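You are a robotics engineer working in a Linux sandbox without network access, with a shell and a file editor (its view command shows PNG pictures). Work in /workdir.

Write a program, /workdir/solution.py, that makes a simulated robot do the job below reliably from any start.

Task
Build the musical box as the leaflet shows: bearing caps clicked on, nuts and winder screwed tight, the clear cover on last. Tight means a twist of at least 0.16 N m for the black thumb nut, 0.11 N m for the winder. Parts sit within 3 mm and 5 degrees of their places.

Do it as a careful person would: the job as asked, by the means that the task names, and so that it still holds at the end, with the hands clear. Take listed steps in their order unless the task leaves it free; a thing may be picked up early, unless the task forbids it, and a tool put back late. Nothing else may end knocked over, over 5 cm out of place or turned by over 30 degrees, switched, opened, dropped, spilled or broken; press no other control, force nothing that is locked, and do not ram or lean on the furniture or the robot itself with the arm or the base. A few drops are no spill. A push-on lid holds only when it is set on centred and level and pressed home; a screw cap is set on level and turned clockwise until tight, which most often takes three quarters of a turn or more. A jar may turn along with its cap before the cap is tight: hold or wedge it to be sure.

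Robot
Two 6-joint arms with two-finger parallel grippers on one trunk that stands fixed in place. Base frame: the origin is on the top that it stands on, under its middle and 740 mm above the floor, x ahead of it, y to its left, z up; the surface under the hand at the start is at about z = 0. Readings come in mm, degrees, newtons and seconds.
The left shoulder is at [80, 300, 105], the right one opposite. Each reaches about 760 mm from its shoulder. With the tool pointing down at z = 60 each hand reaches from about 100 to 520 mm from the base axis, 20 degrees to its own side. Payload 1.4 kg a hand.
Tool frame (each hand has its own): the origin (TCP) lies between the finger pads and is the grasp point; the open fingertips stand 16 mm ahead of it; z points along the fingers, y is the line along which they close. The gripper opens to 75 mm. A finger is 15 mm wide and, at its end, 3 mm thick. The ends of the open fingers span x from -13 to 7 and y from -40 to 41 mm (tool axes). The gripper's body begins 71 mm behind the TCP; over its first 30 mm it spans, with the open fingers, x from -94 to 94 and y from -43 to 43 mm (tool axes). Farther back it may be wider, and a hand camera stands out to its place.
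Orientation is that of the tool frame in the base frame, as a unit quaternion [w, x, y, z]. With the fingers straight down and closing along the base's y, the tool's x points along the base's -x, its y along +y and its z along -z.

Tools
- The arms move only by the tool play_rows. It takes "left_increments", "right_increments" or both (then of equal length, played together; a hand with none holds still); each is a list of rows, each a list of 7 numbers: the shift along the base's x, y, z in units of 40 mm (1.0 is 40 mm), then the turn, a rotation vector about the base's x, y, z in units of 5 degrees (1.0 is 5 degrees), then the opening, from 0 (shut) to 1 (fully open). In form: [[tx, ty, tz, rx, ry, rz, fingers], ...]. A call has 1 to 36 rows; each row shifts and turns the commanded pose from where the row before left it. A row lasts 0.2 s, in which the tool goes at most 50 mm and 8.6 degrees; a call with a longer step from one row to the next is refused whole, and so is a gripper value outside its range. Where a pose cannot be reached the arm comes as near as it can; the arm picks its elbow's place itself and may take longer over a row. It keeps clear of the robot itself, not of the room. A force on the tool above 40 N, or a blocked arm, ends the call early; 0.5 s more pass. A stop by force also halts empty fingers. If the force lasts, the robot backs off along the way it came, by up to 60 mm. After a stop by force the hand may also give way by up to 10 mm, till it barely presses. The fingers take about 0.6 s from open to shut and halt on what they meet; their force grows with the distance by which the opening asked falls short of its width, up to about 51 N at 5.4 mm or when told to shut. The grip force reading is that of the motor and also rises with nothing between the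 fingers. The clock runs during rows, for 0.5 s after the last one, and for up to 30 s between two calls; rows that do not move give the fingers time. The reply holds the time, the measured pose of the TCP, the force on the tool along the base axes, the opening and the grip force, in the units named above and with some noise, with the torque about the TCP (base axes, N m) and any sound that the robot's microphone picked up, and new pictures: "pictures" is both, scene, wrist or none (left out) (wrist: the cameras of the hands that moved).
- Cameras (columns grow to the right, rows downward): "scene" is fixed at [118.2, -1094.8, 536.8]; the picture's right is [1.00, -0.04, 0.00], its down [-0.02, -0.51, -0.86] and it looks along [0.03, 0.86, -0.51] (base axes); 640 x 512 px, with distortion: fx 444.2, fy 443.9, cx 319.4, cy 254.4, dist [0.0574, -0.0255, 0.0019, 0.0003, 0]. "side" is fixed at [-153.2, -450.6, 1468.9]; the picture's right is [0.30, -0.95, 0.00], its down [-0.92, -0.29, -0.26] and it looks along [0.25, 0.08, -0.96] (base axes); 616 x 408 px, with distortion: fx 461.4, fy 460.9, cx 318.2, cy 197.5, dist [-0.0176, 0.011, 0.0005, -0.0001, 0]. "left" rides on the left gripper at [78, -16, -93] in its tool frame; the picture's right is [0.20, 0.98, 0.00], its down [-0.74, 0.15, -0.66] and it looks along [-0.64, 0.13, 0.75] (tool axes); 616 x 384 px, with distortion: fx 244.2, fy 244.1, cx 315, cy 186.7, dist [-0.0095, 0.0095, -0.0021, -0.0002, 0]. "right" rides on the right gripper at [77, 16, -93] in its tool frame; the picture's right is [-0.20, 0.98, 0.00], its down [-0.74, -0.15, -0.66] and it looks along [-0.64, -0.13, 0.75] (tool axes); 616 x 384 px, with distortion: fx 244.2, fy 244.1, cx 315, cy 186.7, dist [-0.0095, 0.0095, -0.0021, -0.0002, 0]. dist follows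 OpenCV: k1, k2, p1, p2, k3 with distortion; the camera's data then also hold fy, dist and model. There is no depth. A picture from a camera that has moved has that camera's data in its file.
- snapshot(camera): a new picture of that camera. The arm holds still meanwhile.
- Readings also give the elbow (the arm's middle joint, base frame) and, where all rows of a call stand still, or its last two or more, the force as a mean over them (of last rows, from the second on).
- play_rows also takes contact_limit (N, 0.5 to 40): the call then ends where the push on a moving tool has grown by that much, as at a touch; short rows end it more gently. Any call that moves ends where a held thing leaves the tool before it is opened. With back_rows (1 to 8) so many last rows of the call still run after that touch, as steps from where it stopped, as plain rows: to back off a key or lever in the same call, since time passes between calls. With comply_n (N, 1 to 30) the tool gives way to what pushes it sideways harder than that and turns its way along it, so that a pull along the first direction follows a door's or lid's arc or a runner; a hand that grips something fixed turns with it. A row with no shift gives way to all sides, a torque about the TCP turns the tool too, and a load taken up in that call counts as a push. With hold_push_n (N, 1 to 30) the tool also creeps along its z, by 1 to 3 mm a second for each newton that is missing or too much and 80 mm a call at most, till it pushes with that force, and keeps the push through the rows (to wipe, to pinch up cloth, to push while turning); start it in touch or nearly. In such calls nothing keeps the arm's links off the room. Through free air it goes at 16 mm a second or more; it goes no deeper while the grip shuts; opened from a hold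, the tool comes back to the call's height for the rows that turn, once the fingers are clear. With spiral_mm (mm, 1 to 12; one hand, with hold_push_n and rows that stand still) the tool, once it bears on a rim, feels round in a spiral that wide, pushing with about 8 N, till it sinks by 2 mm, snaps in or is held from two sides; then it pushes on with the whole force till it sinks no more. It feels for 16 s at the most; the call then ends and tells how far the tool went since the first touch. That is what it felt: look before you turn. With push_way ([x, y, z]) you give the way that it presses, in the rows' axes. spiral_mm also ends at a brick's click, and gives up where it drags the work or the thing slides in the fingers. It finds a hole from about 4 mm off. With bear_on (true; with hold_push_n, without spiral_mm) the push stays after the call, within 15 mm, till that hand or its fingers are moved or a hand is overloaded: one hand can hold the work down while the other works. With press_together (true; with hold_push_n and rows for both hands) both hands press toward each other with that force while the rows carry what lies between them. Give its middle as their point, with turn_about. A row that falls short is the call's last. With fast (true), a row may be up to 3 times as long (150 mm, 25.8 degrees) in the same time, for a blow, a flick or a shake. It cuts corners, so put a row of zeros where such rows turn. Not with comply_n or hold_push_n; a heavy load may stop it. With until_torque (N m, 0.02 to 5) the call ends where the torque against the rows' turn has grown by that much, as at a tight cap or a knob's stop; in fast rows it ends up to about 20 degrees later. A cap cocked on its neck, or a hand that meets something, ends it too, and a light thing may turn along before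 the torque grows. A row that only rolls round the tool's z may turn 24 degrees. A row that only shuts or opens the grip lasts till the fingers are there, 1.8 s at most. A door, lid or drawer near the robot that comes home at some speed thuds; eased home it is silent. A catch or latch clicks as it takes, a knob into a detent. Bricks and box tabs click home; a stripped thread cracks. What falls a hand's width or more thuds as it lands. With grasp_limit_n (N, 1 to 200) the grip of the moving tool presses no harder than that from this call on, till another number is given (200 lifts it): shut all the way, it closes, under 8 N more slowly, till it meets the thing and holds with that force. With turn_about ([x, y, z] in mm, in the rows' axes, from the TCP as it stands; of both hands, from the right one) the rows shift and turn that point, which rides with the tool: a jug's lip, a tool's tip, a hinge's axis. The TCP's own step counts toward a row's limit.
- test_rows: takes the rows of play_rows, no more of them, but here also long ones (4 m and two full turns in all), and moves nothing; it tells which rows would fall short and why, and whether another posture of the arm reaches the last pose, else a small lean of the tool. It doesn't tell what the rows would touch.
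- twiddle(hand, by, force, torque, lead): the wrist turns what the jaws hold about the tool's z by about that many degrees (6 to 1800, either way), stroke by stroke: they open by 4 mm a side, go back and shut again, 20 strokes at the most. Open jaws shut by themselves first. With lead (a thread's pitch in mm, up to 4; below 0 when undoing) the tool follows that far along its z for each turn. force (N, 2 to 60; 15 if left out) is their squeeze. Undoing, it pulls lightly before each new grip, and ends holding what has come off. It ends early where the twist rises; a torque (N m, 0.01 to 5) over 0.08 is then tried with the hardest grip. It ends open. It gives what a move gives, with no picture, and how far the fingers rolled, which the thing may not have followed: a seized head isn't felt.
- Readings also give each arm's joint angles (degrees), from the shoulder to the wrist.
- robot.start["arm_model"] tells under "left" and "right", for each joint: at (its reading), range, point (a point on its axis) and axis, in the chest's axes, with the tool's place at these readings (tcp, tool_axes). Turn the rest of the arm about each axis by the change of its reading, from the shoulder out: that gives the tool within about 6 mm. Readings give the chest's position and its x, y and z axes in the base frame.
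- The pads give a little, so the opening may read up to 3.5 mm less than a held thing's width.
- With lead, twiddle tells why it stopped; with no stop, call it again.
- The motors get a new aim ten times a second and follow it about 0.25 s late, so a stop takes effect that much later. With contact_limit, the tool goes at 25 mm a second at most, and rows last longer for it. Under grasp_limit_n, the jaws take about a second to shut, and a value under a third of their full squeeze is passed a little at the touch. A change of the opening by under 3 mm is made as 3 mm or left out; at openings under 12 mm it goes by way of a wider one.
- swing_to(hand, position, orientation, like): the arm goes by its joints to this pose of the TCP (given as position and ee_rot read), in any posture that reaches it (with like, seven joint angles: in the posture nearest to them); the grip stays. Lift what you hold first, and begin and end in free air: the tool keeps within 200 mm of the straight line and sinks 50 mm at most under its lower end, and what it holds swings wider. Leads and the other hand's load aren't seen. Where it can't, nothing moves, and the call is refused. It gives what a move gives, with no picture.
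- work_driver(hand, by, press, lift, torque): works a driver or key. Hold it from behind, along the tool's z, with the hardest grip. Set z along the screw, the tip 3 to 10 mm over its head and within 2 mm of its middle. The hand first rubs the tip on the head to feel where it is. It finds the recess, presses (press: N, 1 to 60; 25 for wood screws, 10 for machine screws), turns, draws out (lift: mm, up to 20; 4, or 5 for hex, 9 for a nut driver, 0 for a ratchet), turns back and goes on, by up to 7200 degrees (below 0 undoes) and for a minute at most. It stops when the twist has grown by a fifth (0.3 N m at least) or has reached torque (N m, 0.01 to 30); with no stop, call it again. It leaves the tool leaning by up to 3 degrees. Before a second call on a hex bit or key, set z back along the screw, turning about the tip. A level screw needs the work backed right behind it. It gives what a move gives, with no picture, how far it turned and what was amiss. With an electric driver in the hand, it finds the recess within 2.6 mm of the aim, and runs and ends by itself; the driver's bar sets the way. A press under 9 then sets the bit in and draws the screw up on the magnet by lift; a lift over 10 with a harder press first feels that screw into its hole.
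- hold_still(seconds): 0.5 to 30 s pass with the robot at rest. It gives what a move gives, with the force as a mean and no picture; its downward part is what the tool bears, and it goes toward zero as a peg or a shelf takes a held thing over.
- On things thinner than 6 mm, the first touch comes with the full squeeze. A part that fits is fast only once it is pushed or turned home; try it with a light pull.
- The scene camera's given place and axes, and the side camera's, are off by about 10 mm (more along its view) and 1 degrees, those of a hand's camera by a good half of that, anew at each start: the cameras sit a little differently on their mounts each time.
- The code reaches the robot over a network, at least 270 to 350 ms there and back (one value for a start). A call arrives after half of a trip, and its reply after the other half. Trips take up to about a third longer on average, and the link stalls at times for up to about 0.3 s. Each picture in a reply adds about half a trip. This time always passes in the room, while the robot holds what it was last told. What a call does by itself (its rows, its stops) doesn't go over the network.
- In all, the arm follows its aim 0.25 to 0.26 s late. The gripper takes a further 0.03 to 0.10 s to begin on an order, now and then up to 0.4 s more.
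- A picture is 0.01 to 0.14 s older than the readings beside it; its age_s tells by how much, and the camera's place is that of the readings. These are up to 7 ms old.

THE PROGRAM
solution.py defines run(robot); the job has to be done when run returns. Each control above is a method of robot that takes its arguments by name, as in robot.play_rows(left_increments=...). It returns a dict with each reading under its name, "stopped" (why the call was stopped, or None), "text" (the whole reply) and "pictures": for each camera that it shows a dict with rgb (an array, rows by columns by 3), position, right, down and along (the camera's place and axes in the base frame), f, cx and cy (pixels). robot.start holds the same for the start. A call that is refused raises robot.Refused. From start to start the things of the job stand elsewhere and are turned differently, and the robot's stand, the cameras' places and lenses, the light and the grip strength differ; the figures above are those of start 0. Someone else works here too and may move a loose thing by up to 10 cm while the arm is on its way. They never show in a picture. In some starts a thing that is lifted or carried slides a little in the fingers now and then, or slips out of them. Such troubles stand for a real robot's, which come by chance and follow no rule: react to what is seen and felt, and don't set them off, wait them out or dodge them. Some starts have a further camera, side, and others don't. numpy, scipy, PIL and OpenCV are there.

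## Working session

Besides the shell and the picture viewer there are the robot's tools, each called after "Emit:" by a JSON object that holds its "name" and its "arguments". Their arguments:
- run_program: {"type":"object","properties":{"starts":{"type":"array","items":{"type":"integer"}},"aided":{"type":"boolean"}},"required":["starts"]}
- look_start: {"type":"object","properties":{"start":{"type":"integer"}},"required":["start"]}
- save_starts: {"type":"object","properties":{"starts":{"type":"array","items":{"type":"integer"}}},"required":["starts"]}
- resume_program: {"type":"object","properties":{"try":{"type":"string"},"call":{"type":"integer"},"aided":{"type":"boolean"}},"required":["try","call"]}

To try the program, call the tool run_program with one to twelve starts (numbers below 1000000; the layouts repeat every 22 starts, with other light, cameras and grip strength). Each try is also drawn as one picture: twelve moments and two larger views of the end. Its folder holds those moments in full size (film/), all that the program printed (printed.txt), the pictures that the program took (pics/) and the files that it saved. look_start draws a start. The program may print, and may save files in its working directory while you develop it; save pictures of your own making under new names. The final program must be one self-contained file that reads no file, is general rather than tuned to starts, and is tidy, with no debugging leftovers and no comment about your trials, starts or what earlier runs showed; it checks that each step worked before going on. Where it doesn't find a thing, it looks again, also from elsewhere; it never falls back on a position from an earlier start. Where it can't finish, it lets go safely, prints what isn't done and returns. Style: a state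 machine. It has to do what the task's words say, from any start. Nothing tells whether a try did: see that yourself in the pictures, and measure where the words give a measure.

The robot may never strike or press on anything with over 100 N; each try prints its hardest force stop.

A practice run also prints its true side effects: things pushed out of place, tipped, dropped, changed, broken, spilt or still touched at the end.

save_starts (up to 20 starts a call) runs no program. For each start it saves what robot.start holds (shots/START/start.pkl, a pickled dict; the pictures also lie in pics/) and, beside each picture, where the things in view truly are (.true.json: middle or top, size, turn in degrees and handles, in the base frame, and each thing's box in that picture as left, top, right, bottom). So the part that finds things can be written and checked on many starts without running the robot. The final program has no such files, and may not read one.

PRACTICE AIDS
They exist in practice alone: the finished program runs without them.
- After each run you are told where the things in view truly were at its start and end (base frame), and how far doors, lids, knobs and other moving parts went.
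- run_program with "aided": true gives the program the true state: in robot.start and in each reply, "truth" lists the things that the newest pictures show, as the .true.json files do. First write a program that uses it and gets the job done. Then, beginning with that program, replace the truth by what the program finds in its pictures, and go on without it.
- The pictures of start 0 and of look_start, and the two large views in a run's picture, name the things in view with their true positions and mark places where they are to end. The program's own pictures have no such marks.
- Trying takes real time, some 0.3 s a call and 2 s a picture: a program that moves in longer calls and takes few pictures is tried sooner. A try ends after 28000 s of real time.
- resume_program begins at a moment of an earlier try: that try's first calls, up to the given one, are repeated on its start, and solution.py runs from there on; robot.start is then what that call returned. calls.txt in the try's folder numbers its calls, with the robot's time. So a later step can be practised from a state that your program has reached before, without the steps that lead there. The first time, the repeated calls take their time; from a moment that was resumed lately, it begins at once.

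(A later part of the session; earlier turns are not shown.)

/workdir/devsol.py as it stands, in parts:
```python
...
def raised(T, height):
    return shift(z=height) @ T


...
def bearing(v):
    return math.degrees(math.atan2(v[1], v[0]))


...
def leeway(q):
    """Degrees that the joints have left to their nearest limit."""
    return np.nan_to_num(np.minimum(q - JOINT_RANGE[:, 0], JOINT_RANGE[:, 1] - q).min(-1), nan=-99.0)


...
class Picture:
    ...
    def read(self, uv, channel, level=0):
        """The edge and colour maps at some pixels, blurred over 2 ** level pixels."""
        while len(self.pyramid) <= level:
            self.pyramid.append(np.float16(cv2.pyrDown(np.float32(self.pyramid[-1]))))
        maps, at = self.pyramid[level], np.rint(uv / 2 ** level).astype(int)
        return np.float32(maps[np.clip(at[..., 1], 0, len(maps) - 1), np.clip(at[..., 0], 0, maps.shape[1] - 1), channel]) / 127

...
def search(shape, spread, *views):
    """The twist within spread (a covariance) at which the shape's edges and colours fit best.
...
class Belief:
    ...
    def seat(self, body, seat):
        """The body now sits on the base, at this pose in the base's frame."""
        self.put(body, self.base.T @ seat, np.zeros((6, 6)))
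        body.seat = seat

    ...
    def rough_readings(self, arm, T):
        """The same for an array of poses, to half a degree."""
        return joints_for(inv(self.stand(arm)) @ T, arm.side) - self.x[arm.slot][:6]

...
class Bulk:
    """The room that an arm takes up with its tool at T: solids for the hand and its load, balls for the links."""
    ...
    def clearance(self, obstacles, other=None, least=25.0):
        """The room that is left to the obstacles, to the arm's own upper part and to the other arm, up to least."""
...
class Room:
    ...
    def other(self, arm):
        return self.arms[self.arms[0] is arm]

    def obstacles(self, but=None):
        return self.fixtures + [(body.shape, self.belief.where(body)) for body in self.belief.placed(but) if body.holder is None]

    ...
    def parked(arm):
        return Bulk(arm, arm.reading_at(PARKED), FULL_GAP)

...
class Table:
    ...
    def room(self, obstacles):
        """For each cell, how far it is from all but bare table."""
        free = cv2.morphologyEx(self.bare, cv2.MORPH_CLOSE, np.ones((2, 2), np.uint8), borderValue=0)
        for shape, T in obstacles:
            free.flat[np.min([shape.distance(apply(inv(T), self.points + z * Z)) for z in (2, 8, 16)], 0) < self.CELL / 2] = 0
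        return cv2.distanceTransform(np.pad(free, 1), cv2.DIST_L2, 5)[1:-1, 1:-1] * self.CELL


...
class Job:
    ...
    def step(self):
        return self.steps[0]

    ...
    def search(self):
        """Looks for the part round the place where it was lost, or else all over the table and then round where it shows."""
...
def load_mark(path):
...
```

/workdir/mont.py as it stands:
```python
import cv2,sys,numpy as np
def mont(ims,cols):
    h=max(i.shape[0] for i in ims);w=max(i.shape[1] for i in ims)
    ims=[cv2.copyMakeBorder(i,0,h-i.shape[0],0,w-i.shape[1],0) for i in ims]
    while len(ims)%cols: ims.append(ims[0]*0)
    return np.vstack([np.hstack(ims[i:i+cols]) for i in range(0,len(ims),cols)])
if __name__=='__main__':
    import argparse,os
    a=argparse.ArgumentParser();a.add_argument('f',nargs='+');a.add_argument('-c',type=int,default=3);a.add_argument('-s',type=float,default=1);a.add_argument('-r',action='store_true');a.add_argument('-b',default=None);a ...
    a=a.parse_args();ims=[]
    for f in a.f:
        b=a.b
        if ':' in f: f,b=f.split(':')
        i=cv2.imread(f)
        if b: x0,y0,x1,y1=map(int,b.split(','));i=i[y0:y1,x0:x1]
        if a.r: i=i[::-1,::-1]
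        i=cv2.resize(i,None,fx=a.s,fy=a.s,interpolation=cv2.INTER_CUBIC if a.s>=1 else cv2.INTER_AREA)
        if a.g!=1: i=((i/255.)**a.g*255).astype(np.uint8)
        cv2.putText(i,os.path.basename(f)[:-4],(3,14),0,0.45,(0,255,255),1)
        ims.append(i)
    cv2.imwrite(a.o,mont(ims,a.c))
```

```bash
cd /workdir && s() { awk -v a="$2" -v b="$3" '/^#[0-9]+ /{n=substr($1,2)+0} n>=a&&n<=b' runs/$1/log.txt | grep -v "wide\|spot" | cut -c1-${4:-210}; }; declare -f s > s.sh; s 028_start33 290 298; echo; s 028_start37 283 291; echo; s 028_start35 270 303 | grep -v meas
```

```text
#290 t572 r n3 [  0.6  -2.  -21.2   0.4   0.1   0.3] pictu=wrist -> p [439.4, -202.8, 43.4] F [0.0, 0.6, 1.6] M [-0.01, -0.02, -0.01] gap 31.4 0.0  
    meas bar sup 0.78 share 0.95 surp 0.8 [0.95 1.   0.5 ] [ 0.09 -0.21 -0.11  0.08 -0.07 -0.05]
#291 t574 r n4 [ -0.5   0.7 -12.3  -0.1  -0.1  -0.1] conta=5.0 -> p [439.8, -202.7, 27.9] F [0.5, -0.3, 0.7] M [0.01, -0.01, 0.02] gap 31.4 0.2  
#292 t575 r n1 [0. 0. 0. 0. 0. 0.]  -> p [439.7, -202.9, 27.3] F [-0.2, 1.0, 0.7] M [0.0, 0.01, 0.02] gap 17.1 57.1  
#293 t576 r n3 [ 0.1 -0.2 30.   0.   0.   0. ] pictu=wrist -> p [440.4, -201.8, 57.1] F [0.1, 1.1, -0.4] M [0.0, -0.02, -0.02] gap 17.1 57.0  
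    meas bar sup 0.77 share 0.68 surp 1.1 [0.92 1.   0.8 ] [ 0.31  0.65  0.3   0.47 -0.33 -0.02]
== PLAN bar  [call 293, setbacks 0, cpu 156, rss 273]
   leg SET_DOWN right * [139.95 -23.6    6.15] part at [ 435.17 -197.06   42.94] cpu 1.7
== SET_DOWN bar  [call 294, setbacks 0, cpu 158, rss 280]
#298 t583 r n13 [-289.4  170.4  -14.    11.6   -3.6  -29.3] pictu=wrist -> p [395.6, -140.8, 141.6] F [1.4, 0.8, 0.5] M [-0.02, 0.01, 0.01] gap 0.0 40.2 STOP row 5 (right hand): the held thing left the tool; th
!! SETBACK it slipped out of the fingers @ play < follow < move < travel < set_down < set_down
== RECOVER bar  [call 298, setbacks 1, cpu 159, rss 280]
== LOCATE bar  [call 298, setbacks 1, cpu 159, rss 280]
== SEARCH bar  [call 298, setbacks 1, cpu 159, rss 280]

#283 t520 r n2 [-1.3  0.2 -0.5  0.2 -0.3  0.1] conta=15.0 -> p [436.7, -106.3, 40.0] F [0.6, 0.7, 0.2] M [-0.01, 0.04, 0.01] gap 31.7 0.0  
#284 t521 r n3 [-0.7 -0.2 -8.3  0.2 -0.4 -0.1] conta=5.0 -> p [435.5, -106.7, 30.2] F [1.7, 0.8, 0.0] M [-0.02, 0.0, 0.01] gap 31.7 0.1  
#285 t523 r n1 [0. 0. 0. 0. 0. 0.]  -> p [436.2, -106.3, 31.4] F [-1.1, -0.8, -0.1] M [0.0, 0.0, 0.01] gap 16.8 59.1  
#286 t524 r n3 [ 0.5 -0.1 30.  -0.   0.   0. ] pictu=wrist -> p [436.3, -106.9, 59.6] F [0.1, -0.2, -1.6] M [0.02, 0.01, -0.01] gap 16.8 59.0  
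    meas bar sup 0.78 share 0.69 surp 1.7 [0.92 1.   0.85] [ 0.47  0.9  -0.74  0.35 -0.7   0.1 ]
== PLAN bar  [call 286, setbacks 0, cpu 123, rss 267]
   leg SET_DOWN right * [108.  32.   0.] part at [ 440.05 -103.37   42.82] cpu 0.6
== SET_DOWN bar  [call 288, setbacks 0, cpu 123, rss 267]
#291 t529 r n13 [-327.8  134.3  -16.6   -0.1   -2.2    3.4] pictu=wrist -> p [410.9, -79.5, 148.7] F [-1.2, -0.7, -0.8] M [-0.01, -0.03, 0.0] gap 0.0 45.8 STOP row 4 (right hand): the held thing left the tool; 
!! SETBACK it slipped out of the fingers @ play < follow < move < travel < set_down < set_down
== RECOVER bar  [call 291, setbacks 1, cpu 124, rss 267]
== LOCATE bar  [call 291, setbacks 1, cpu 124, rss 267]
== SEARCH bar  [call 291, setbacks 1, cpu 124, rss 267]

#270 t521 l n4 [ 0.3  0.5 30.   0.  -0.   0. ] pictu=wrist -> p [192.6, 132.5, 107.0] F [-0.6, 0.4, -0.3] M [0.04, 0.01, 0.0] gap 13.7 0.1  
== VERIFY bar  [call 270, setbacks 0, cpu 119, rss 259]
    insp [-0.14 -0.36 -0.53 -0.48  2.02 -0.56] [(0.85, np.float64(0.62), 0.88)]
    JUDGE NEXT_STEP [-0.14 -0.36 -0.53] misfit [0.39 0.53 2.15]
== NEXT_STEP nut  [call 270, setbacks 0, cpu 119, rss 259]
== LOCATE nut  [call 270, setbacks 0, cpu 119, rss 259]
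== PLAN nut  [call 270, setbacks 0, cpu 119, rss 259]
   leg GRASP left 4 [236. -40.   0.] part at [ 128.85 -232.15    0.02] cpu 1.5
== GRASP nut  [call 272, setbacks 0, cpu 121, rss 259]
#277 t530 l n16 [ -56.1 -371.7  -47.2  -44.2  -16.1  -94.8] pictu=wrist -> p [136.6, -235.8, 60.4] F [-0.3, 1.3, 0.0] M [-0.01, 0.02, -0.02] gap 37.8 0.2  
#278 t532 l n3 [ -0.6  -2.3 -17.1  -0.2   0.4   1.8] pictu=wrist -> p [136.3, -240.5, 44.9] F [-0.1, 0.5, 0.5] M [-0.01, 0.01, -0.01] gap 37.8 0.0  
#279 t533 l n2 [-0.8  3.9 -1.1  0.1 -0.1  2.3] conta=15.0 -> p [135.3, -236.3, 41.9] F [1.1, -0.9, -0.9] M [-0.03, 0.0, -0.01] gap 37.8 0.1  
#280 t535 l n2 [ 0.2 -0.3  1.9 -0.1 -0.2 -0.1] conta=15.0 -> p [135.4, -236.5, 42.0] F [0.0, -1.0, -0.1] M [0.01, 0.0, -0.03] gap 37.8 0.0  
#281 t536 l n7 [ -0.2  -0.6 -22.    0.1  -0.1  -0.1] conta=5.0 pictu=wrist -> p [135.7, -236.9, 35.0] F [-0.8, -0.1, 1.0] M [0.0, 0.0, 0.01] gap 37.8 0.0  left hand out of reach, approached as far as the arm ca
!! SETBACK the arm fell short @ play < probe < feel_table < take < grasp
== RECOVER nut  [call 281, setbacks 1, cpu 122, rss 259]
#282 t539 l n5 [ 0.4  0.7 30.  -0.  -0.  -0. ]  -> p [137.1, -236.4, 62.7] F [-0.5, 0.0, -1.3] M [0.0, -0.03, -0.01] gap 37.8 0.1  
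== LOCATE nut  [call 282, setbacks 1, cpu 122, rss 259]
== SEARCH nut  [call 282, setbacks 1, cpu 122, rss 259]
#284 t541 l n4 [10.2 63.9 67.8 14.  -4.4 16.2] pictu=wrist -> p [145.7, -172.0, 130.5] F [-0.1, 0.0, -0.8] M [0.02, 0.01, -0.04] gap 37.8 0.1  
#286 t544 l n7 [ 56.2 -11.  -17.   -6.5   5.8 -40.2] pictu=wrist -> p [202.6, -184.0, 116.7] F [-0.1, 0.0, 0.2] M [-0.01, -0.03, -0.01] gap 37.8 0.1  
#288 t549 l n12 [-13.4 -23.2 -60.7  19.8  -8.1  78.6] pictu=wrist -> p [189.7, -206.2, 55.4] F [-0.3, -0.5, 0.2] M [0.02, 0.03, -0.04] gap 37.8 0.1  
#291 t552 l n7 [-36.5  25.6   1.2  -0.8   1.6  40.1] pictu=wrist -> p [153.1, -181.2, 55.3] F [-0.5, 1.7, -0.5] M [-0.01, 0.0, -0.02] gap 37.8 0.0  
#295 t558 l n14 [ 49.3 -59.2  -2.1 -20.1 -15.5 -76.4] pictu=wrist -> p [203.7, -240.7, 57.0] F [-0.4, 1.2, 0.5] M [0.01, -0.03, 0.02] gap 37.8 0.1  
    SEEK True 20 guesses 5 s
        0.61 True [ 128.16 -229.04    6.4 ] up [0. 0. 1.]
        0.61 True [ 127.97 -229.24    6.4 ] up [-0.  0.  1.]
        0.61 True [ 128.14 -229.49    6.4 ] up [0. 0. 1.]
        0.60 True [ 128.26 -229.54    6.4 ] up [0. 0. 1.]
== PLAN nut  [call 295, setbacks 1, cpu 130, rss 259]
#296 test 16 right hand would fall short: row 9, 10, 11, 12, 13, 14, 15 (row 9: the arm would meet the other arm; short by 22.0 mm and 2.0 degrees; no clear posture reaches the last pose from here; it does with
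   leg GRASP right 5 last part at [ 128.16 -229.04    0.  ] cpu 0.5
== GRASP nut  [call 296, setbacks 1, cpu 130, rss 259]
#298 t570 l n24 [-29.  704.5 113.    5.3  30.1 155.3]  -> p [174.7, 466.4, 165.2] F [0.1, 0.4, 0.6] M [0.02, 0.02, 0.03] gap 37.8 0.0  
#302 t576 r n12 [ -36.5  233.1 -118.2    7.1   13.1   19.5] pictu=wrist -> p [162.2, -234.4, 71.4] F [-1.0, -1.0, -0.5] M [-0.04, 0.01, -0.01] gap 37.8 0.0 STOP row 12 (right hand): the arm was blocked (arm nea
!! SETBACK the arm was stopped on its way @ follow < move < travel < take < grasp
== RECOVER nut  [call 302, setbacks 2, cpu 132, rss 259]
#303 t578 r n5 [ 0.1 -0.1 30.  -0.   0.   0. ]  -> p [161.3, -235.3, 100.5] F [-0.3, -0.1, 0.6] M [0.01, -0.02, 0.0] gap 37.8 0.1  stops so far: 1
== LOCATE nut  [call 303, setbacks 2, cpu 132, rss 259]
== PLAN nut  [call 303, setbacks 2, cpu 132, rss 259]
   leg GRASP right 6 [132. -16.   0.] part at [ 128.16 -229.04    0.  ] cpu 1.0
== GRASP nut  [call 305, setbacks 2, cpu 133, rss 259]
```

```bash
cd /workdir && cat > slips.py <<'E'
import glob,re,collections
C=collections.defaultdict(lambda:[0,0]);per=collections.defaultdict(list)
for run in sorted(glob.glob('runs/0*')):
    try:L=open(run+'/log.txt').read().split('\n')
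    except: continue
    name=None;leg=None;prev=''
    for l in L:
        m=re.match(r'== (\w+) (\w*)',l)
        if m: name=m.group(2);st=m.group(1)
        if 'leg GRASP' in l: leg=l.split()[3];z=re.search(r'part at \[(.*)\]',l);z=float(z.group(1).split()[2]) if z else -1
        if l.startswith('== GRASP'): key=(name,leg if name in('bar','comb') else '',z>8 if name in('bar','comb') else '');C[key][0]+=1;per[run[5:]].append(name[:3])
        if 'SETBACK it slipped' in l and leg: 
            try: C[key][1]+=1;per[run[5:]][-1]+='!'+(re.search(r'row (\d+)',prev).group(1) if 'row' in prev else '')
            except Exception as e: pass
        if l.startswith('#'): prev=l
for k,v in sorted(C.items(),key=str): print(k,v)
for k,v in per.items():
    if any('!' in x for x in v): print(k,' '.join(v))
E
python slips.py; grep -n '"bar": Kind' -A1 old/src_1750/c_models.py
```

```text
154:    "bar": Kind(BAR, HALF, STANDING, upright_grips(17.4, -1.8, (90,), (0, 8, -8, 18), 8)
155-                + upright_grips(17.4, 0.3, (90,), (0, 8, -8), 8, cost=1), upright_grips(0, 4, (0, 20, -20), (0, 10, 20), 0)),Traceback (most recent call last):
  File "/workdir/slips.py", line 11, in <module>
    if l.startswith('== GRASP'): key=(name,leg if name in('bar','comb') else '',z>8 if name in('bar','comb') else '');C[key][0]+=1;per[run[5:]].append(name[:3])
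                                                                                ^
NameError: name 'z' is not defined
```

```bash
cd /workdir && sed -i "s/name=None;leg=None;prev=''/name=None;leg=None;prev='';z=-1/" slips.py && python slips.py
```

```text
('bar', '0', False) [8, 2]
('bar', '0', True) [1, 0]
('bar', '1', False) [1, 0]
('bar', '1', True) [6, 2]
('bar', '2', True) [2, 1]
('bar', '4', False) [1, 0]
('bar', '5', True) [1, 0]
('bar', None, False) [19, 0]
('barrel', '', '') [22, 0]
('brake', '', '') [8, 1]
('cap', '', '') [115, 0]
('comb', '*', True) [1, 0]
('comb', '0', True) [3, 0]
('comb', '1', True) [3, 0]
('comb', '4', False) [1, 0]
('comb', '4', True) [1, 0]
('comb', '5', False) [2, 0]
('comb', '5', True) [2, 0]
('comb', None, False) [22, 0]
('cover', '', '') [7, 0]
('cylinder', '', '') [25, 2]
('nut', '', '') [26, 1]
('wheel', '', '') [16, 0]
('winder', '', '') [11, 1]
018_start22 cyl!4 cyl cap cap cap cap cap com
021_start32 cyl cap cap cap cap com bar nut nut bar win!4 win bra whe whe cov
022_start34 bar bar!12 bar
023_start22 cyl!6 cyl
027_start34 bar!3 bar bar!4 bar
028_start33 cyl cyl cap cap cap cap cap cap com bar!5 bar nut nut bar win bra whe cov
028_start37 cyl cap cap cap cap cap cap com com bar!4 bar bar nut nut nut nut bar bar win bra whe cov
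028_start38 cyl cap cap cap cap cap com com bar bar nut nut nut!7 nut bar win win bra!3 bra whe cov
```

```bash
cd /workdir && cat src/g_plan.py
```

```text
# ---------------------------------------------------------------- keeping clear of things

HOVER, BEHIND_POLE = 30.0, 95.0
HAND_CORNERS = np.vstack([PALM.corners, CAMERA.corners])
SILHOUETTE = np.pad(np.vstack([FINGER_END, FINGER_ROOT, HAND_CORNERS]), ((0, 0), (0, 1)), constant_values=1)
POLE = Shape([("", rod(56, 0, 45)), ("", rod(43, 45, 75)), ("", np.vstack([rod(22, 75, 76, 15), rod(22, 699, 700, -229)]))], step=10)
PILLAR = Shape([("", rod(54, 0, 70)), ("", slab(38, 101, 0, 20))], step=10)
NEIGHBOURS = Shape([("", box(-95, 260, 200, 520, 0, 75))], step=10)


def polar(azimuth, reach, height, pitch=4.0):
    """The posture with the tool that far from the arm's column; azimuths count towards the other arm."""
    return joints_for(pose(facing(azimuth, pitch), (*(COLUMN[:2] + reach * about(2, azimuth)[:2, 0]), height)), 1)


TUCKED, PARKED = polar(0, 210, 175), polar(-55, 200, 170)


def separation(shape, T, other, place, least=30.0):
    """About how far two placed shapes are apart, up to least; negative if they overlap."""
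    if np.linalg.norm(apply(T, shape.centre) - apply(place, other.centre)) < shape.radius + other.radius + least:
        for a, b, relative in ((shape, other, inv(place) @ T), (other, shape, inv(T) @ place)):
            points, margin = apply(relative, a.probes), max(least, 0)
            points = points[((points > b.bounds[0] - margin) & (points < b.bounds[1] + margin)).all(1)]
            if len(points):
                least = min(least, float(b.distance(points).min()))
    return least


class Bulk:
    """The room that an arm takes up with its tool at T: solids for the hand and its load, balls for the links."""

    RADII = np.array([46, 40, 34, 34, 38] + [45] * 6 + [29] * 7 + [38], float)
    WRIST, UPPER_ARM = slice(0, 5), slice(11, 19)

    def __init__(self, arm, T, gap, load=None, q=None):
        self.arm, self.T = arm, T
        self.solids = [(*solid, margin) for solid, margin in zip(hand_at(T, gap), (0, 0, 2, 2))]
        if load is not None:
            self.solids.append((load.shape, T @ load.T, 0))
        frames = links(joints_for(T, arm.side) if q is None else q, arm.side)
        shoulder, elbow, bend, wrist = (frame[:3, 3] for frame in frames[1:5])
        self.centres = np.array([apply(frames[6], (-44, 0, -115)), wrist, *apply(frames[4], [(-55, 0, 0), (55, 0, 0)]), (wrist + bend) / 2,
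                                 *np.linspace(bend, elbow, 6), *np.linspace(elbow, shoulder, 9)[1:-1], apply(frames[0], (13, 0, 0))])

    def height(self):
        return min(lowest(T, shape.corners)[2] for shape, T, _ in self.solids)

    def from_shape(self, shape, place, least):
        if lowest(-place, shape.corners)[2] < least + 3 - (self.centres[:11, 2] - self.RADII[:11]).min():
            least = min(least, float((shape.distance(apply(inv(place), self.centres[:11])) - self.RADII[:11]).min()) - 3)
        for solid, T, margin in self.solids:
            least = separation(solid, T, shape, place, least + margin) - margin
        return least

    def from_balls(self, centres, radii, links_):
        least = (np.linalg.norm(self.centres[links_, None] - centres, axis=2) - self.RADII[links_, None] - radii).min()
        return min(least, *[(shape.distance(apply(inv(T), centres)) - radii).min() for shape, T, _ in self.solids])

    def clearance(self, obstacles, other=None, least=25.0):
        """The room that is left to the obstacles, to the arm's own upper part and to the other arm, up to least."""
        least = min(least, self.from_balls(self.centres[self.UPPER_ARM], self.RADII[self.UPPER_ARM], self.WRIST))
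        if other is not None:
            least = min(least, self.from_balls(other.centres, self.RADII, slice(None)) - 5)
            obstacles = obstacles + [(shape, T) for shape, T, _ in other.solids]
        for shape, place in obstacles:
            least = self.from_shape(shape, place, least)
        return least


def joint_distance(a, b):
    return np.abs((b - a) * (1, 1, 1, 0.6, 0.6, 0.3)).max()


class Room:
    """What the arms have to keep clear of, and ways around it.

    mishaps are tool poses at which something went wrong; margin is the room that open fingers must have."""

    def __init__(self, belief, arms, table):
        self.belief, self.arms, self.table, self.mishaps, self.margin = belief, arms, table, [], 1.0
        self.trunk = [(POLE, np.eye(4))] + [(PILLAR, arm.foot) for arm in arms]
        self.fixtures = list(self.trunk)

    def other(self, arm):
        return self.arms[self.arms[0] is arm]

    def obstacles(self, but=None):
        return self.fixtures + [(body.shape, self.belief.where(body)) for body in self.belief.placed(but) if body.holder is None]

    def distance(self, points, but=None):
        """How far each of some points is from the table and all that is known to be on it; negative inside."""
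        least = np.array(points[:, 2])
        for shape, T in self.obstacles(but):
            own = apply(inv(T), points)
            near = np.nonzero(((own > shape.bounds[0] - least[:, None]) & (own < shape.bounds[1] + least[:, None])).all(1))[0]
            for index in np.array_split(near, 1 + len(near) // 4000):
                least[index] = np.minimum(least[index], shape.distance(own[index]))
        return least

    def ground(self, points, but=None):
        """How high the things reach that lie under each of some points; 0 over bare table."""
        drops = [shape.depths(apply(inv(T), points), -T[2:3, :3], glass=True).min(1) for shape, T in self.obstacles(but)]
        return np.maximum(0, points[:, 2] - np.min(drops, 0))

    def mishaps_at(self, arm, T):
        return sum(who is arm and max(np.divide(apart(T, there), (20, 14))) < 1 for who, there in self.mishaps)

    def freedom(self, arm, tools):
        return leeway(self.belief.rough_readings(arm, tools))

    def bulk(self, arm, q):
        return Bulk(arm, self.belief.tool(arm, q), max(arm.gap, arm.opening), arm.load, q)

    @staticmethod
    def parked(arm):
        return Bulk(arm, arm.reading_at(PARKED), FULL_GAP)

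    def near_body(self, arm, T):
        """Whether the arm comes so near the rest of the robot that only the robot can tell if it may."""
        return Bulk(arm, T, arm.gap).clearance(self.trunk, self.parked(self.other(arm)), 32) < 32

    def may_reach(self, arm, T):
        """Whether the robot lets the tool come down to T."""
        low, high = (self.belief.rough_readings(arm, raised(T, height)) for height in (-3, HOVER))
        if min(leeway(low), leeway(high)) < 0 or not self.near_body(arm, T):
            return True
        answer = arm.rehearse(arm.readings_through([np.r_[high[0], TUCKED[1:]], high]) + [arm.reading_at(low)])
        return "last pose" not in answer or "other arm" in answer and not self.other(arm).at(PARKED)

    def way(self, arm, goal):
        """Postures that lead to the goal (joint readings) in free air."""
        obstacles, other = self.obstacles(), self.bulk(self.other(arm), self.other(arm).joints)

        def room_at(q):
            bulk = self.bulk(arm, q)
            return min(bulk.height() - 20, bulk.clearance(obstacles, other))

        def detours(q):
            reach = max(200.0, np.linalg.norm(arm.reading_at(q)[:2, 3] - arm.foot[:2, 3]))
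            up = [q - (0, math.degrees(height / reach), 0, 0, 0, 0) for height in (40, 100)]
            tucked = np.r_[q[0], TUCKED[1:5], q[5]]
            return [[], up[:1], up[1:], [tucked], [up[0], tucked]]

        def length(corners):
            return sum(joint_distance(a, b) + 3 for a, b in zip(corners, corners[1:]))

        def ease(a, b):
            """1 if there is plenty of room all the way from a to b, below 0 if there is too little."""
            key = (*a, *b)
            if key not in legs:
                legs[key] = 1.0 if leeway(b) > 0.5 else -1.0
                for q in np.linspace(a, b, 3 + int(joint_distance(a, b) / 2.5)):
                    if legs[key] >= 0:
                        needed, wanted = (min(most, *[room - less + rise * joint_distance(q, end) for end, room in ends])
                                          for most, less, rise in ((5, 5, 0.4), (18, 1, 1)))
                        legs[key] = min(legs[key], (room_at(q) - needed) / (wanted - needed))
            return legs[key]

        legs, ends = {}, [(q, room_at(q)) for q in (arm.joints, goal)]
        outs, backs, random = detours(arm.joints) + [[arm.came_by]], detours(goal), np.random.default_rng(0)
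        ways = sorted(([arm.joints, *out, *back[::-1], goal] for out in outs for back in backs), key=length)
        for out in [*outs[:3]] * 10 + [[arm.joints + random.uniform(-15, 15, 6)] for _ in range(30)]:
            via = polar((arm.joints[0] + goal[0]) / 2 + random.uniform(-40, 40), random.uniform(200, 340), random.uniform(150, 260), 20)
            ways.append([arm.joints, *out, np.r_[via[:5], random.uniform(-100, 100)], *backs[random.integers(3)], goal])
        rated = []
        for corners in ways:
            rated.append(1.0)
            for a, b in zip(corners, corners[1:]):
                rated[-1] = min(rated[-1], ease(a, b)) if rated[-1] >= 0 else rated[-1]
            if rated[-1] > max([0, *rated[:-1]]) and "would meet" in arm.rehearse(arm.readings_through(corners[1:])):
                rated[-1] = -1
            if max(rated) >= (1 if len(rated) < 30 else 0.7 if len(rated) < 60 else 0.3):
                break
        if max(rated) <= 0:
            raise Setback("no free way for the arm")
        return ways[int(np.argmax(rated))][1:]

    def viewpoint(self, arm, point, place, roll=0.0, earlier=(), body=None):
        """A free pose of the tool that has a point of some body at a place (x, z) before it, in plain sight of its camera; or None.

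        The wrist's roll should be near the given one, and the line of sight unlike those from some earlier eyes."""
        (x, z), aims = place, np.array([pose(facing(yaw, pitch), point) for yaw in range(0, 360, 10) for pitch in (5, 15, 25, 35)])
        places = [(x, 0, z), (x, 0, 0.7 * z), (x, 0, 1.4 * z), (x - 0.4 * z, 0.55 * z + 40, 0.8 * z), (x - 0.4 * z, -0.55 * z - 40, 0.8 * z)]
        tools = np.vstack([aims @ shift(*np.negative(place)) for place in places])
        q, eyes = self.belief.rough_readings(arm, tools), (tools @ arm.mount)[:, :3, 3]
        costs = np.abs(q[:, 5] - roll) / 20 + 15 * (1 + tools[:, 2, 2]) + np.repeat((0, 4, 4, 7, 7), len(aims))
        costs[(leeway(q) < 8) | (q[:, 0] > BEHIND_POLE)] = np.inf
        for eye in earlier:
            costs += 14 * np.exp(-np.square(unit(eyes - point) - unit(eye - point)).sum(1) / 0.25)
        obstacles, around, best = self.obstacles(), point + slab(6, 6, 3, 9), (np.inf, None)
        for i in np.argsort(costs)[:300]:
            if costs[i] < best[0] and not self.near_body(arm, tools[i]) and Bulk(arm, tools[i], FULL_GAP, arm.load).clearance(obstacles) > 12:
                hidden = np.any([shape.hides(apply(inv(T), around), apply(inv(T), eyes[i]), 0) for shape, T in self.obstacles(body)], 0).mean()
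                best = min(best, (costs[i] + 8 * hidden + 8 * self.mishaps_at(arm, tools[i]), tools[i]), key=lambda option: option[0])
        return best[1]

    def stroke(self, body, axis):
        """The arm and grip that can roll farthest round a part on an upright axis, and between which yaws."""
        obstacles, best = self.obstacles(body), (0, None)
        for grip in (grip for grip in KINDS[body.name].grips if grip.fitting):
            tools = np.array([axis @ turn(2, yaw) @ grip.tool for yaw in range(0, 360, 5)])
            for arm in self.arms:
                free = np.minimum(self.freedom(arm, tools), self.freedom(arm, raised(tools, HOVER)) + 4) > 8
                if free.sum() - 8 * grip.cost > best[0]:
                    free = [ok and Bulk(arm, T, grip.opening).clearance(obstacles, least=3) > 2 for ok, T in zip(free, tools)] * 2
                    count, first = max((free[i:].index(False), i) for i in range(len(tools)))
                    if count - 8 * grip.cost > best[0]:
                        best = (count - 8 * grip.cost, (arm, grip, 5 * first, 5 * (first + count - 1)))
        if best[1] is None:
            raise Setback("no hand can turn it")
        return best[1]


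# ---------------------------------------------------------------- routes: which hand takes a part how, and where it sets it down

LEG_COST, MIDDLE, STAND_OFF, MOST_SLANT = 12.0, (190, -40), 45.0, 0.55
PINCH_LEANS = [(0, 0), (15, 0), (30, 0), (44, 0), (40, 6), (-15, 0), (-28, 0), (-28, -6), (-35, -3), (-35, -7), (-39, -7)]


class Leg:
    """One pick and put: the part, turned by twin, is taken with the grip, let go at release and comes to lie at rest."""

    def __init__(self, arm, grip, twin, last=False, release=None, rest=None):
        self.arm, self.grip, self.twin, self.last, self.release, self.rest = arm, grip, twin, last, release, rest


class Holds:
    """What it costs each arm to hold a part at each of some poses, with each grip, in each of the part's twin turns.

    What the hand would run into is only worked out for those holds that come into question."""

    def __init__(self, room, obstacles, twins, grips, poses, hovers, gaps):
        self.room, self.obstacles, self.gaps, self.checked = room, obstacles, gaps, set()
        self.parked = [room.parked(arm) for arm in room.arms]
        self.tools = np.array(poses)[:, None, None] @ (np.array(twins) @ np.array([grip.tool for grip in grips])[:, None])
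        self.costs = np.full((2, *self.tools.shape[:3]), np.inf)
        usable = (self.tools[..., 2, 2] < -0.4) & (np.abs(self.tools[..., 2, 1]) < MOST_SLANT)
        usable[usable] = (self.tools[usable][:, 2] @ SILHOUETTE.T).min(1) > -0.6
        low, high = self.tools[usable], self.tools[usable]
        high[:, 2, 3] += np.broadcast_to(np.reshape(hovers, (-1, 1, 1)), usable.shape)[usable]
        for arm, costs in zip(room.arms, self.costs):
            q = room.belief.rough_readings(arm, low)
            free, from_other = np.minimum(leeway(q), room.freedom(arm, high) + 2), np.linalg.norm((low - room.other(arm).foot)[:, :2, 3], axis=1)
            cramped = np.maximum(0, q[:, 0] - BEHIND_POLE) / 4 + np.maximum(0, 140 - from_other) / 3
            costs[usable] = np.where(free > 6, 30 / np.maximum(free, 1) + 6 * (1 + low[:, 2, 2]) + cramped, np.inf)

    def confirm(self, a, m, g, least):
        """Looks closely at the cheapest twin turns of a hold. Tells if its cost stands."""
        arm, costs = self.room.arms[a], self.costs[a, m, g]
        before = costs.min()
        while costs.min() < np.inf and (a, m, g, int(np.argmin(costs))) not in self.checked:
            s = int(np.argmin(costs))
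            self.checked.add((a, m, g, s))
            T = self.tools[m, g, s]
            bulk = Bulk(arm, T, self.gaps[g])
            room = bulk.clearance(self.obstacles, self.parked[1 - a], least + 4) if bulk.height() > -0.6 else -99
            costs[s] += np.inf if room < least else 1.5 * (least + 4 - room) + 8 * self.room.mishaps_at(arm, T)
        return costs.min() < before + 0.3

    def allowed(self, a, m, g):
        """Tells if the robot itself allows the cheapest twin turn of a hold."""
        s = np.argmin(self.costs[a, m, g])
        if not self.room.may_reach(self.room.arms[a], self.tools[m, g, s]):
            self.costs[a, m, g, s] = np.inf
        return self.costs[a, m, g, s] < np.inf

    def cheapest(self, least):
        """Arm, pose, grip and twin turn of each hold that has some least room, the cheapest first."""
        while self.costs.min() < np.inf:
            a, m, g, s = np.unravel_index(np.argmin(self.costs), self.costs.shape)
            if self.confirm(a, m, g, least) and np.argmin(self.costs[a, m, g]) == s and self.allowed(a, m, g):
                yield self.room.arms[a], m, g, s
                self.costs[a, m, g, s] = np.inf


def picks(room, body, twins, grips):
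    """The free ways to take a body where it lies, the cheapest first."""
    if grips:
        take = Holds(room, room.obstacles(body), twins, grips, [room.belief.where(body)], HOVER, [grip.opening for grip in grips])
        take.costs += np.array([grip.cost for grip in grips])[:, None]
        yield from (Leg(arm, grips[g], twins[s]) for arm, _, g, s in take.cheapest(room.margin))


def pinches(room, body):
    """The grips with which two fingers get at a body as it lies, whichever way up and in whatever tight spot."""
    kind, own, lines, grips = KINDS[body.name], [(body.shape, body.T)], set(), []
    near = [other for other in room.obstacles(body) if separation(*own[0], *other, 60) < 60]

    def clear(T, gap, things, least):
        return all(separation(*finger, *thing, least) >= least for finger in hand_at(T, gap)[:3] for thing in things)

    def best_pinch(T, point, width):
        """The deepest grip on a point that the fingers have room for, at T or a little farther out."""
        out, floor = way_out(T), np.clip(point[2] - 2.5, 0.3, 1.5)
        for lift, finger_room in itertools.product((0, 2.5, 5), (FINGER_ROOM, FINGER_ROOM / 2)):
            opening = min(FULL_GAP, width + 2 * finger_room)
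            rise = max(lift, max(floor - lowest(T, fingertips(opening))[2], 2 - lowest(T, HAND_CORNERS)[2]) / out[2])
            way = [shift(*(rise + back) * out) @ T for back in (0, 7, 14)]
            if (FINGER_SHAPES[1].distance([apply(inv(way[0]), point) + Y])[0] < 0 and clear(way[0], width + 2, own, 0)
                    and all(clear(there, opening, own, 1.5) and clear(there, opening, near, room.margin) for there in way)):
                cost = 0.7 * np.linalg.norm(apply(way[0], PAD) - point) + FINGER_ROOM - finger_room + 8 * abs(T[2, 1]) + angle_between(T[:3, 2], -out) / 20
                return [Grip(inv(body.T) @ way[0], width, cost, False, opening - 2 * FINGER_ROOM)]
        return []

    for (middle, direction, width), twin, sign in itertools.product(kind.pinches, kind.twins, (1, -1)):
        point, y = apply(body.T @ twin, middle), sign * (body.T @ twin)[:3, :3] @ direction
        line = tuple(np.rint(np.r_[twin @ (*middle, 1), 50 * sign * twin[:3, :3] @ direction]))
        if abs(y[2]) < MOST_SLANT and line not in lines:
            lines.add(line)
            down = unit(y * y[2] - Z)
            for pitch, aside in PINCH_LEANS:
                T = pose(np.c_[np.cross(y, down), y, down], point) @ shift(aside) @ turn(1, -pitch) @ shift(*-PAD)
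                grips += best_pinch(T, point, width)
    return grips


def leaning(shape, rest, lean):
    T = turn(0, lean) @ rest
    return raised(T, -lowest(T, shape.corners)[2]) if lean else rest


def relays(room, body, rests):
    """Poses at which a body may be let go on free table, each with the pose in which it comes to lie."""
    table, found = room.table, []
    free = table.room(room.obstacles(body))
    spots = table.points[(free.flat > 16) & (table.points[:, 0] > 80)]
    yaws = [0] if len(KINDS[body.name].twins) == len(ROUND) and abs(rests[0][0][2, 2]) > 0.99 else range(0, 360, 20)
    corners = apply(rests[0][0], body.shape.corners)
    footprint = np.linspace(corners.min(0), corners.max(0), 6)
    footprint = np.array([(x, y, 0) for x in footprint[:, 0] for y in footprint[:, 1]])
    margins = np.array([table.at(free, spots[:, None] + footprint @ about(2, yaw).T).min(1) for yaw in yaws]).T
    costs = np.linalg.norm(spots[:, :2] - MIDDLE, axis=1) - 4 * np.minimum(margins.max(1), 40)
    costs[margins.max(1) < 10] = np.inf
    for _ in range(16):
        if costs.min(initial=np.inf) < np.inf:
            i = np.argmin(costs)
            costs[np.linalg.norm(spots - spots[i], axis=1) < 50] = np.inf
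            found += [(flat(*spots[i, :2], 2.5, yaw) @ leaning(body.shape, rest, lean), flat(*spots[i], yaw) @ rest)
                      for rest, leans in rests for lean in leans for yaw, margin in zip(yaws, margins[i]) if margin > 10]
    return found


def way_down(room, body):
    """The leg that puts a held body on free table: the right way up if it can, else as it would lie, else as it hangs."""
    arm, kind = body.holder, KINDS[body.name]
    held = Grip(inv(body.T), arm.grasp.width)
    hanging = raised(pose(DOWN), -lowest(pose(DOWN), np.vstack([apply(body.T, body.shape.corners), FINGER_END]))[2]) @ body.T
    for lie in (*kind.lies, hanging):
        stations = relays(room, body, [(lie, [0])])
        if stations:
            put = Holds(room, room.obstacles(body), kind.twins, [held], [release for release, _ in stations], HOVER, [held.width + 11])
            put.costs[1 - room.arms.index(arm)] = np.inf
            for _, m, _, s in put.cheapest(3):
                return Leg(arm, held, np.eye(4), False, *(T @ kind.twins[s] for T in stations[m]))
    raise Setback("there is no place to put it down")


class Route:
    """The cheapest chain of picks and puts that takes a part to its seat, by way of free spots on the table if need be.

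    A hand may fail to reach both ends, or to turn the part as far as it has to be turned. odd are further grips for the first pick."""

    def __init__(self, room, body, step, odd=()):
        self.room, self.body, self.step, self.kind, self.odd = room, body, step, KINDS[body.name], odd
        self.obstacles, self.here = room.obstacles(body), len(step.seats)
        seats = [room.belief.base.T @ seat for seat in step.seats]
        self.stations = [(raised(seat, step.drop), seat) for seat in seats] + [(body.T, body.T)]
        self.legs = self.solve(2 * LEG_COST)
        if not self.legs:
            self.stations += relays(room, body, self.kind.rests)
            self.legs = self.solve(1e6)

    def solve(self, most):
        """Legs that cost no more than most, if there are any."""
        here, arms, twins, count, holder = self.here, self.room.arms, self.kind.twins, len(self.stations), self.body.holder
        usual, releases, rests = len(self.kind.grips), *zip(*self.stations)
        grips = [*self.kind.grips, *self.odd, *([Grip(inv(self.body.T), holder.grasp.width, 0, holder.grasp.fitting)] if holder else [])]
        hovers = np.where(np.arange(count) < here, self.step.over - self.step.drop, HOVER)
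        put = Holds(self.room, self.obstacles, twins, grips, releases, hovers, [grip.width + 5 for grip in grips])
        take = Holds(self.room, self.obstacles, twins, grips, rests, HOVER, [grip.opening for grip in grips])
        take.costs += np.array([grip.cost for grip in grips])[:, None] + LEG_COST
        take.costs[:, here + 1:, usual:] = take.costs[:, here, usual:, 1:] = np.inf
        put.costs += np.array([angle_between(a[2, :3], b[2, :3]) / 5 for a, b in self.stations])[:, None, None]
        put.costs[:, :here, [not grip.fitting for grip in grips]] = put.costs[:, here] = np.inf
        for _ in range(600):
            takes, puts = take.costs.min(3), put.costs.min(3)
            to_go = np.where(np.arange(count) < here, 0, np.inf)
            for _ in range(4):
                holding = (puts + to_go[:, None]).min(1)
                to_go[here:] = (takes + holding[:, None]).min((0, 2))[here:]
            hold = (arms.index(holder), len(grips) - 1) if holder else None
            if (holding[hold] + LEG_COST if hold else to_go[here]) > most:
                break
            m, sound, legs, used = here, True, [], []
            while m >= here and len(legs) < 5:
                a, g = hold or np.unravel_index(np.argmin(takes[:, m] + holding), holding.shape)
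                end = int(np.argmin(puts[a, :, g] + to_go))
                sound &= (bool(hold) or take.confirm(a, m, g, self.room.margin)) & put.confirm(a, end, g, self.room.margin + (-1 if end < here else 3))
                legs.append(Leg(arms[a], grips[g], twins[np.argmin(take.costs[a, m, g])], end < here,
                                *(T @ twins[np.argmin(put.costs[a, end, g])] for T in self.stations[end])))
                used += [(put, a, end, g)] + ([] if hold else [(take, a, m, g)])
                m, hold = end, None
            if sound and all(holds.allowed(*index) for holds, *index in used):
                return legs
        return []


def meeting(room, giver, body, held):
    """The leg with which the other hand takes a part over from the giver, who has it in some odd grip; or None.

    The part is passed at the leg's release."""
    taker, kind, random = room.other(giver), KINDS[body.name], np.random.default_rng(0)
    tools = np.tile(np.eye(4), (6000, 1, 1))
    angles = random.uniform((-20, -100, -180), (130, 0, 180), (len(tools), 3)) * (taker.side, 1, 1)
    tools[:, :3, :3] = Rotation.from_euler("ZYZ", angles, degrees=True).as_matrix() @ DOWN
    tools[:, :3, 3] = random.uniform((180, -90, 130), (340, 90, 260), (len(tools), 3))
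    free = np.minimum(room.freedom(taker, tools), room.freedom(taker, tools @ shift(z=-STAND_OFF)))
    tools, free, options, obstacles = tools[free > 12], free[free > 12], [], room.obstacles(body)
    giving = hand_at(held.tool, held.width) + hand_at(held.tool, held.width + 7)[:2]
    for grip, twin in itertools.product(kind.grips, kind.twins):
        taking = (solid for gap in (grip.width, grip.opening) for back in (0, 12) for solid in hand_at(twin @ grip.tool @ shift(z=-back), gap))
        if all(separation(*a, *b, 1.5) >= 1.5 for a, b in itertools.product(taking, giving)):
            given = tools @ inv(twin @ grip.tool) @ held.tool
            both = np.minimum(free, np.minimum(room.freedom(giver, given), room.freedom(giver, given @ shift(z=-STAND_OFF))))
            costs = 60 / np.maximum(both, 1) + 3 * (tools @ taker.mount)[:, 2, 2] + tools[:, 2, 3] / 80 + grip.cost + 4 * (not grip.fitting)
            options += [(costs[i], tools[i], given[i], grip, twin) for i in np.argsort(costs)[:25] if both[i] > 12]
    for _, T, given, grip, twin in sorted(options, key=lambda option: option[0])[:300]:
        giving, taking = Bulk(giver, given, held.width + 7), Bulk(taker, T, grip.opening)
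        if (min(giving.height(), taking.height()) > 50 and min(giving.clearance(obstacles), taking.clearance(obstacles)) > 20
                and taking.clearance([], giving) > -1 and not room.mishaps_at(taker, T) + room.mishaps_at(giver, given)):
            return Leg(taker, grip, twin, release=given @ inv(held.tool))
    return None


def first_pick(room, body, step):
    """The leg, if any, with which a lying part is best picked up: on a route, else for the other hand, else to be laid elsewhere."""
    legs = Route(room, body, step).legs
    odd = [] if legs else list(itertools.islice(picks(room, body, HALF[:1], pinches(room, body)), 40))
    legs = legs or odd and Route(room, body, step, [leg.grip for leg in odd]).legs
    return next(itertools.chain(legs, (leg for leg in odd[:16] if meeting(room, leg.arm, body, leg.grip)), odd), None)
```

```bash
cd /workdir && cat > t1.py <<'E'
exec(open('rp.py').read())
for run,n in (('028_start37',273),('028_start33',283),('028_start35',216)):
    job=load_mark(f'runs/{run}/marks/{n:04d}_plan.pkl');room=job.room;B=job.belief;body=job.part;step=job.step;K=KINDS['bar']
    print(run,body.name,body.T[:3,3],bearing(body.T[:,0]),B.base.T[:3,3])
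    for arm in job.arms:
      for gi,g in enumerate(K.grips[:3]):
        for tw in K.twins:
            o=[]
            for T in (body.T@tw@g.tool, raised(B.base.T@step.seat@tw@g.tool,3)):
                q=B.rough_readings(arm,T);
                cl=Bulk(arm,T,g.opening if not o else g.width+5).clearance(room.obstacles(body),room.parked(room.other(arm))) if leeway(q)>0 else -99
                o.append((q.round(0),round(float(leeway(q))),round(cl,1)))
            print(arm.name,gi,o)
E
python t1.py 2>&1 | cut -c1-200
```

```text
028_start37 bar [ 439.69 -104.02   14.17] -3.1152613677455765 [279.67 141.79   0.13]
right 0 [(array([ 32.,  46.,  63.,  75.,  89., -56.]), 13, 6.8), (array([ 69.,  nan,  nan,  nan,  91., -21.]), -99, -99)]
right 0 [(array([ 22.,  34.,  82.,  67.,  90., 114.]), 4, 6.9), (array([ 65.,  37.,  65.,  78.,  91., 154.]), -36, -99)]
right 1 [(array([ 29.,  40.,  71.,  68.,  83., -58.]), 20, 7.4), (array([ 68.,  59.,  26.,  89.,  88., -22.]), -1, -99)]
right 1 [(array([ 25.,  38.,  75.,  74.,  97., 117.]), 1, 7.5), (array([ 66.,  48.,  46.,  94.,  94., 156.]), -38, -99)]
right 2 [(array([ 34.,  52.,  53.,  83.,  96., -53.]), 5, 2.9), (array([ 70.,  nan,  nan,  nan,  93., -20.]), -99, -99)]
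right 2 [(array([ 19.,  32.,  88.,  61.,  83., 111.]), 7, 6.1), (array([ 64.,  30.,  79.,  65.,  87., 153.]), -35, -99)]
left 0 [(array([ 42.,  nan,  nan,  nan,  86., 131.]), -99, -99), (array([ 31., -10., 125.,  68.,  88., 123.]), -5, -99)]
left 0 [(array([ 49.,  nan,  nan,  nan,  86., -43.]), -99, -99), (array([ 47.,   3., 113.,  67.,  87., -41.]), 21, 3.3)]
left 1 [(array([ 44.,  nan,  nan,  nan,  92., 133.]), -99, -99), (array([ 36.,  -6., 120.,  73.,  94., 128.]), -10, -99)]
left 1 [(array([ 47.,  nan,  nan,  nan,  80., -44.]), -99, -99), (array([ 43.,  -3., 117.,  62.,  82., -44.]), 26, 3.3)]
left 2 [(array([ 40.,  nan,  nan,  nan,  80., 129.]), -99, -99), (array([ 25., -13., 129.,  63.,  80., 118.]), 0, 3.3)]
left 2 [(array([ 50.,  nan,  nan,  nan,  91., -41.]), -99, -99), (array([ 50.,   8., 108.,  72.,  92., -38.]), 16, 3.3)]
028_start33 bar [ 433.46 -197.92   13.75] 0.5750451387933334 [269.54  41.13   0.21]
right 0 [(array([ 21.,  35.,  81.,  68.,  91., -71.]), 20, 6.3), (array([ 65.,  36.,  69.,  78.,  92., -28.]), 10, 3.3)]
right 0 [(array([ 9., 30., 89., 65., 92., 97.]), 21, 6.4), (array([ 58.,  17.,  95.,  69.,  92., 146.]), -28, -99)]
right 1 [(array([ 18.,  32.,  84.,  65.,  84., -74.]), 23, 7.4), (array([ 63.,  28.,  80.,  67.,  88., -29.]), 21, 3.3)]
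right 1 [(array([ 13.,  31.,  85.,  68.,  99., 100.]), 18, 7.4), (array([ 60.,  24.,  85.,  79.,  96., 148.]), -30, -99)]
right 2 [(array([ 24.,  39.,  77.,  71.,  98., -68.]), 17, 5.5), (array([ 66.,  44.,  55.,  89.,  95., -26.]), -1, -99)]
right 2 [(array([ 6., 30., 91., 62., 84., 93.]), 25, 5.6), (array([ 56.,  11., 105.,  59.,  87., 144.]), -26, -99)]
left 0 [(array([ 50.,  nan,  nan,  nan,  88., 138.]), -99, -99), (array([ 51.,   4., 111.,  65.,  89., 139.]), -21, -99)]
left 0 [(array([ 55.,  nan,  nan,  nan,  88., -37.]), -99, -99), (array([ 60.,  20.,  92.,  68.,  89., -32.]), 20, 3.3)]
left 1 [(array([ 52.,  nan,  nan,  nan,  93., 139.]), -99, -99), (array([ 54.,  10., 104.,  73.,  94., 142.]), -24, -99)]
left 1 [(array([ 54.,  nan,  nan,  nan,  83., -38.]), -99, -99), (array([ 58.,  13., 100.,  61.,  85., -34.]), 27, 3.3)]
left 2 [(array([ 49.,  nan,  nan,  nan,  83., 137.]), -99, -99), (array([ 48.,  -1., 119.,  57.,  84., 136.]), -18, -99)]
left 2 [(array([ 56.,  nan,  nan,  nan,  92., -36.]), -99, -99), (array([ 62.,  27.,  84.,  76.,  93., -30.]), 12, 3.3)]
028_start35 bar [376.53 -97.02  14.  ] -0.10356556687487524 [215.25 143.69   0.27]
right 0 [(array([ 37.,  35.,  80.,  67.,  90., -54.]), 21, 5.6), (array([ 75.,  nan,  nan,  nan,  91., -16.]), -99, -99)]
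right 0 [(array([ 26.,  25.,  96.,  62.,  91., 115.]), 3, 5.5), (array([ 72.,  33.,  72.,  75.,  91., 161.]), -43, -99)]
right 1 [(array([ 34.,  30.,  86.,  61.,  83., -56.]), 27, 7.3), (array([ 74.,  49.,  43.,  80.,  89., -17.]), 8, 3.3)]
right 1 [(array([ 29.,  28.,  90.,  69.,  97., 118.]), 0, -99), (array([ 73.,  42.,  56.,  90.,  93., 162.]), -44, -99)]
right 2 [(array([ 40.,  41.,  73.,  74.,  96., -51.]), 14, 5.1), (array([ 76.,  nan,  nan,  nan,  93., -15.]), -99, -99)]
right 2 [(array([ 22.,  23., 101.,  56.,  83., 112.]), 6, 4.7), (array([ 71.,  25.,  86.,  62.,  88., 160.]), -42, -99)]
left 0 [(array([ 48.,  55.,  45.,  80.,  90., 135.]), -17, -99), (array([ 45., -21., 132.,  68.,  92., 132.]), -14, -99)]
left 0 [(array([ 55.,  nan,  nan,  nan,  90., -39.]), -99, -99), (array([ 60.,  -5., 120.,  64.,  92., -33.]), 24, 3.3)]
left 1 [(array([ 50.,  nan,  nan,  nan,  96., 137.]), -99, -99), (array([ 50., -15., 127.,  73.,  97., 138.]), -20, -99)]
left 1 [(array([ 53.,  nan,  nan,  nan,  85., -40.]), -99, -99), (array([ 57., -12., 124.,  60.,  88., -36.]), 28, 3.3)]
left 2 [(array([ 46.,  47.,  62.,  66.,  85., 134.]), -16, -99), (array([ 39., -26., 137.,  64.,  86., 126.]), -8, -99)]
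left 2 [(array([ 56.,  nan,  nan,  nan,  95., -37.]), -99, -99), (array([ 63.,   2., 115.,  69.,  96., -30.]), 19, 3.3)]
```

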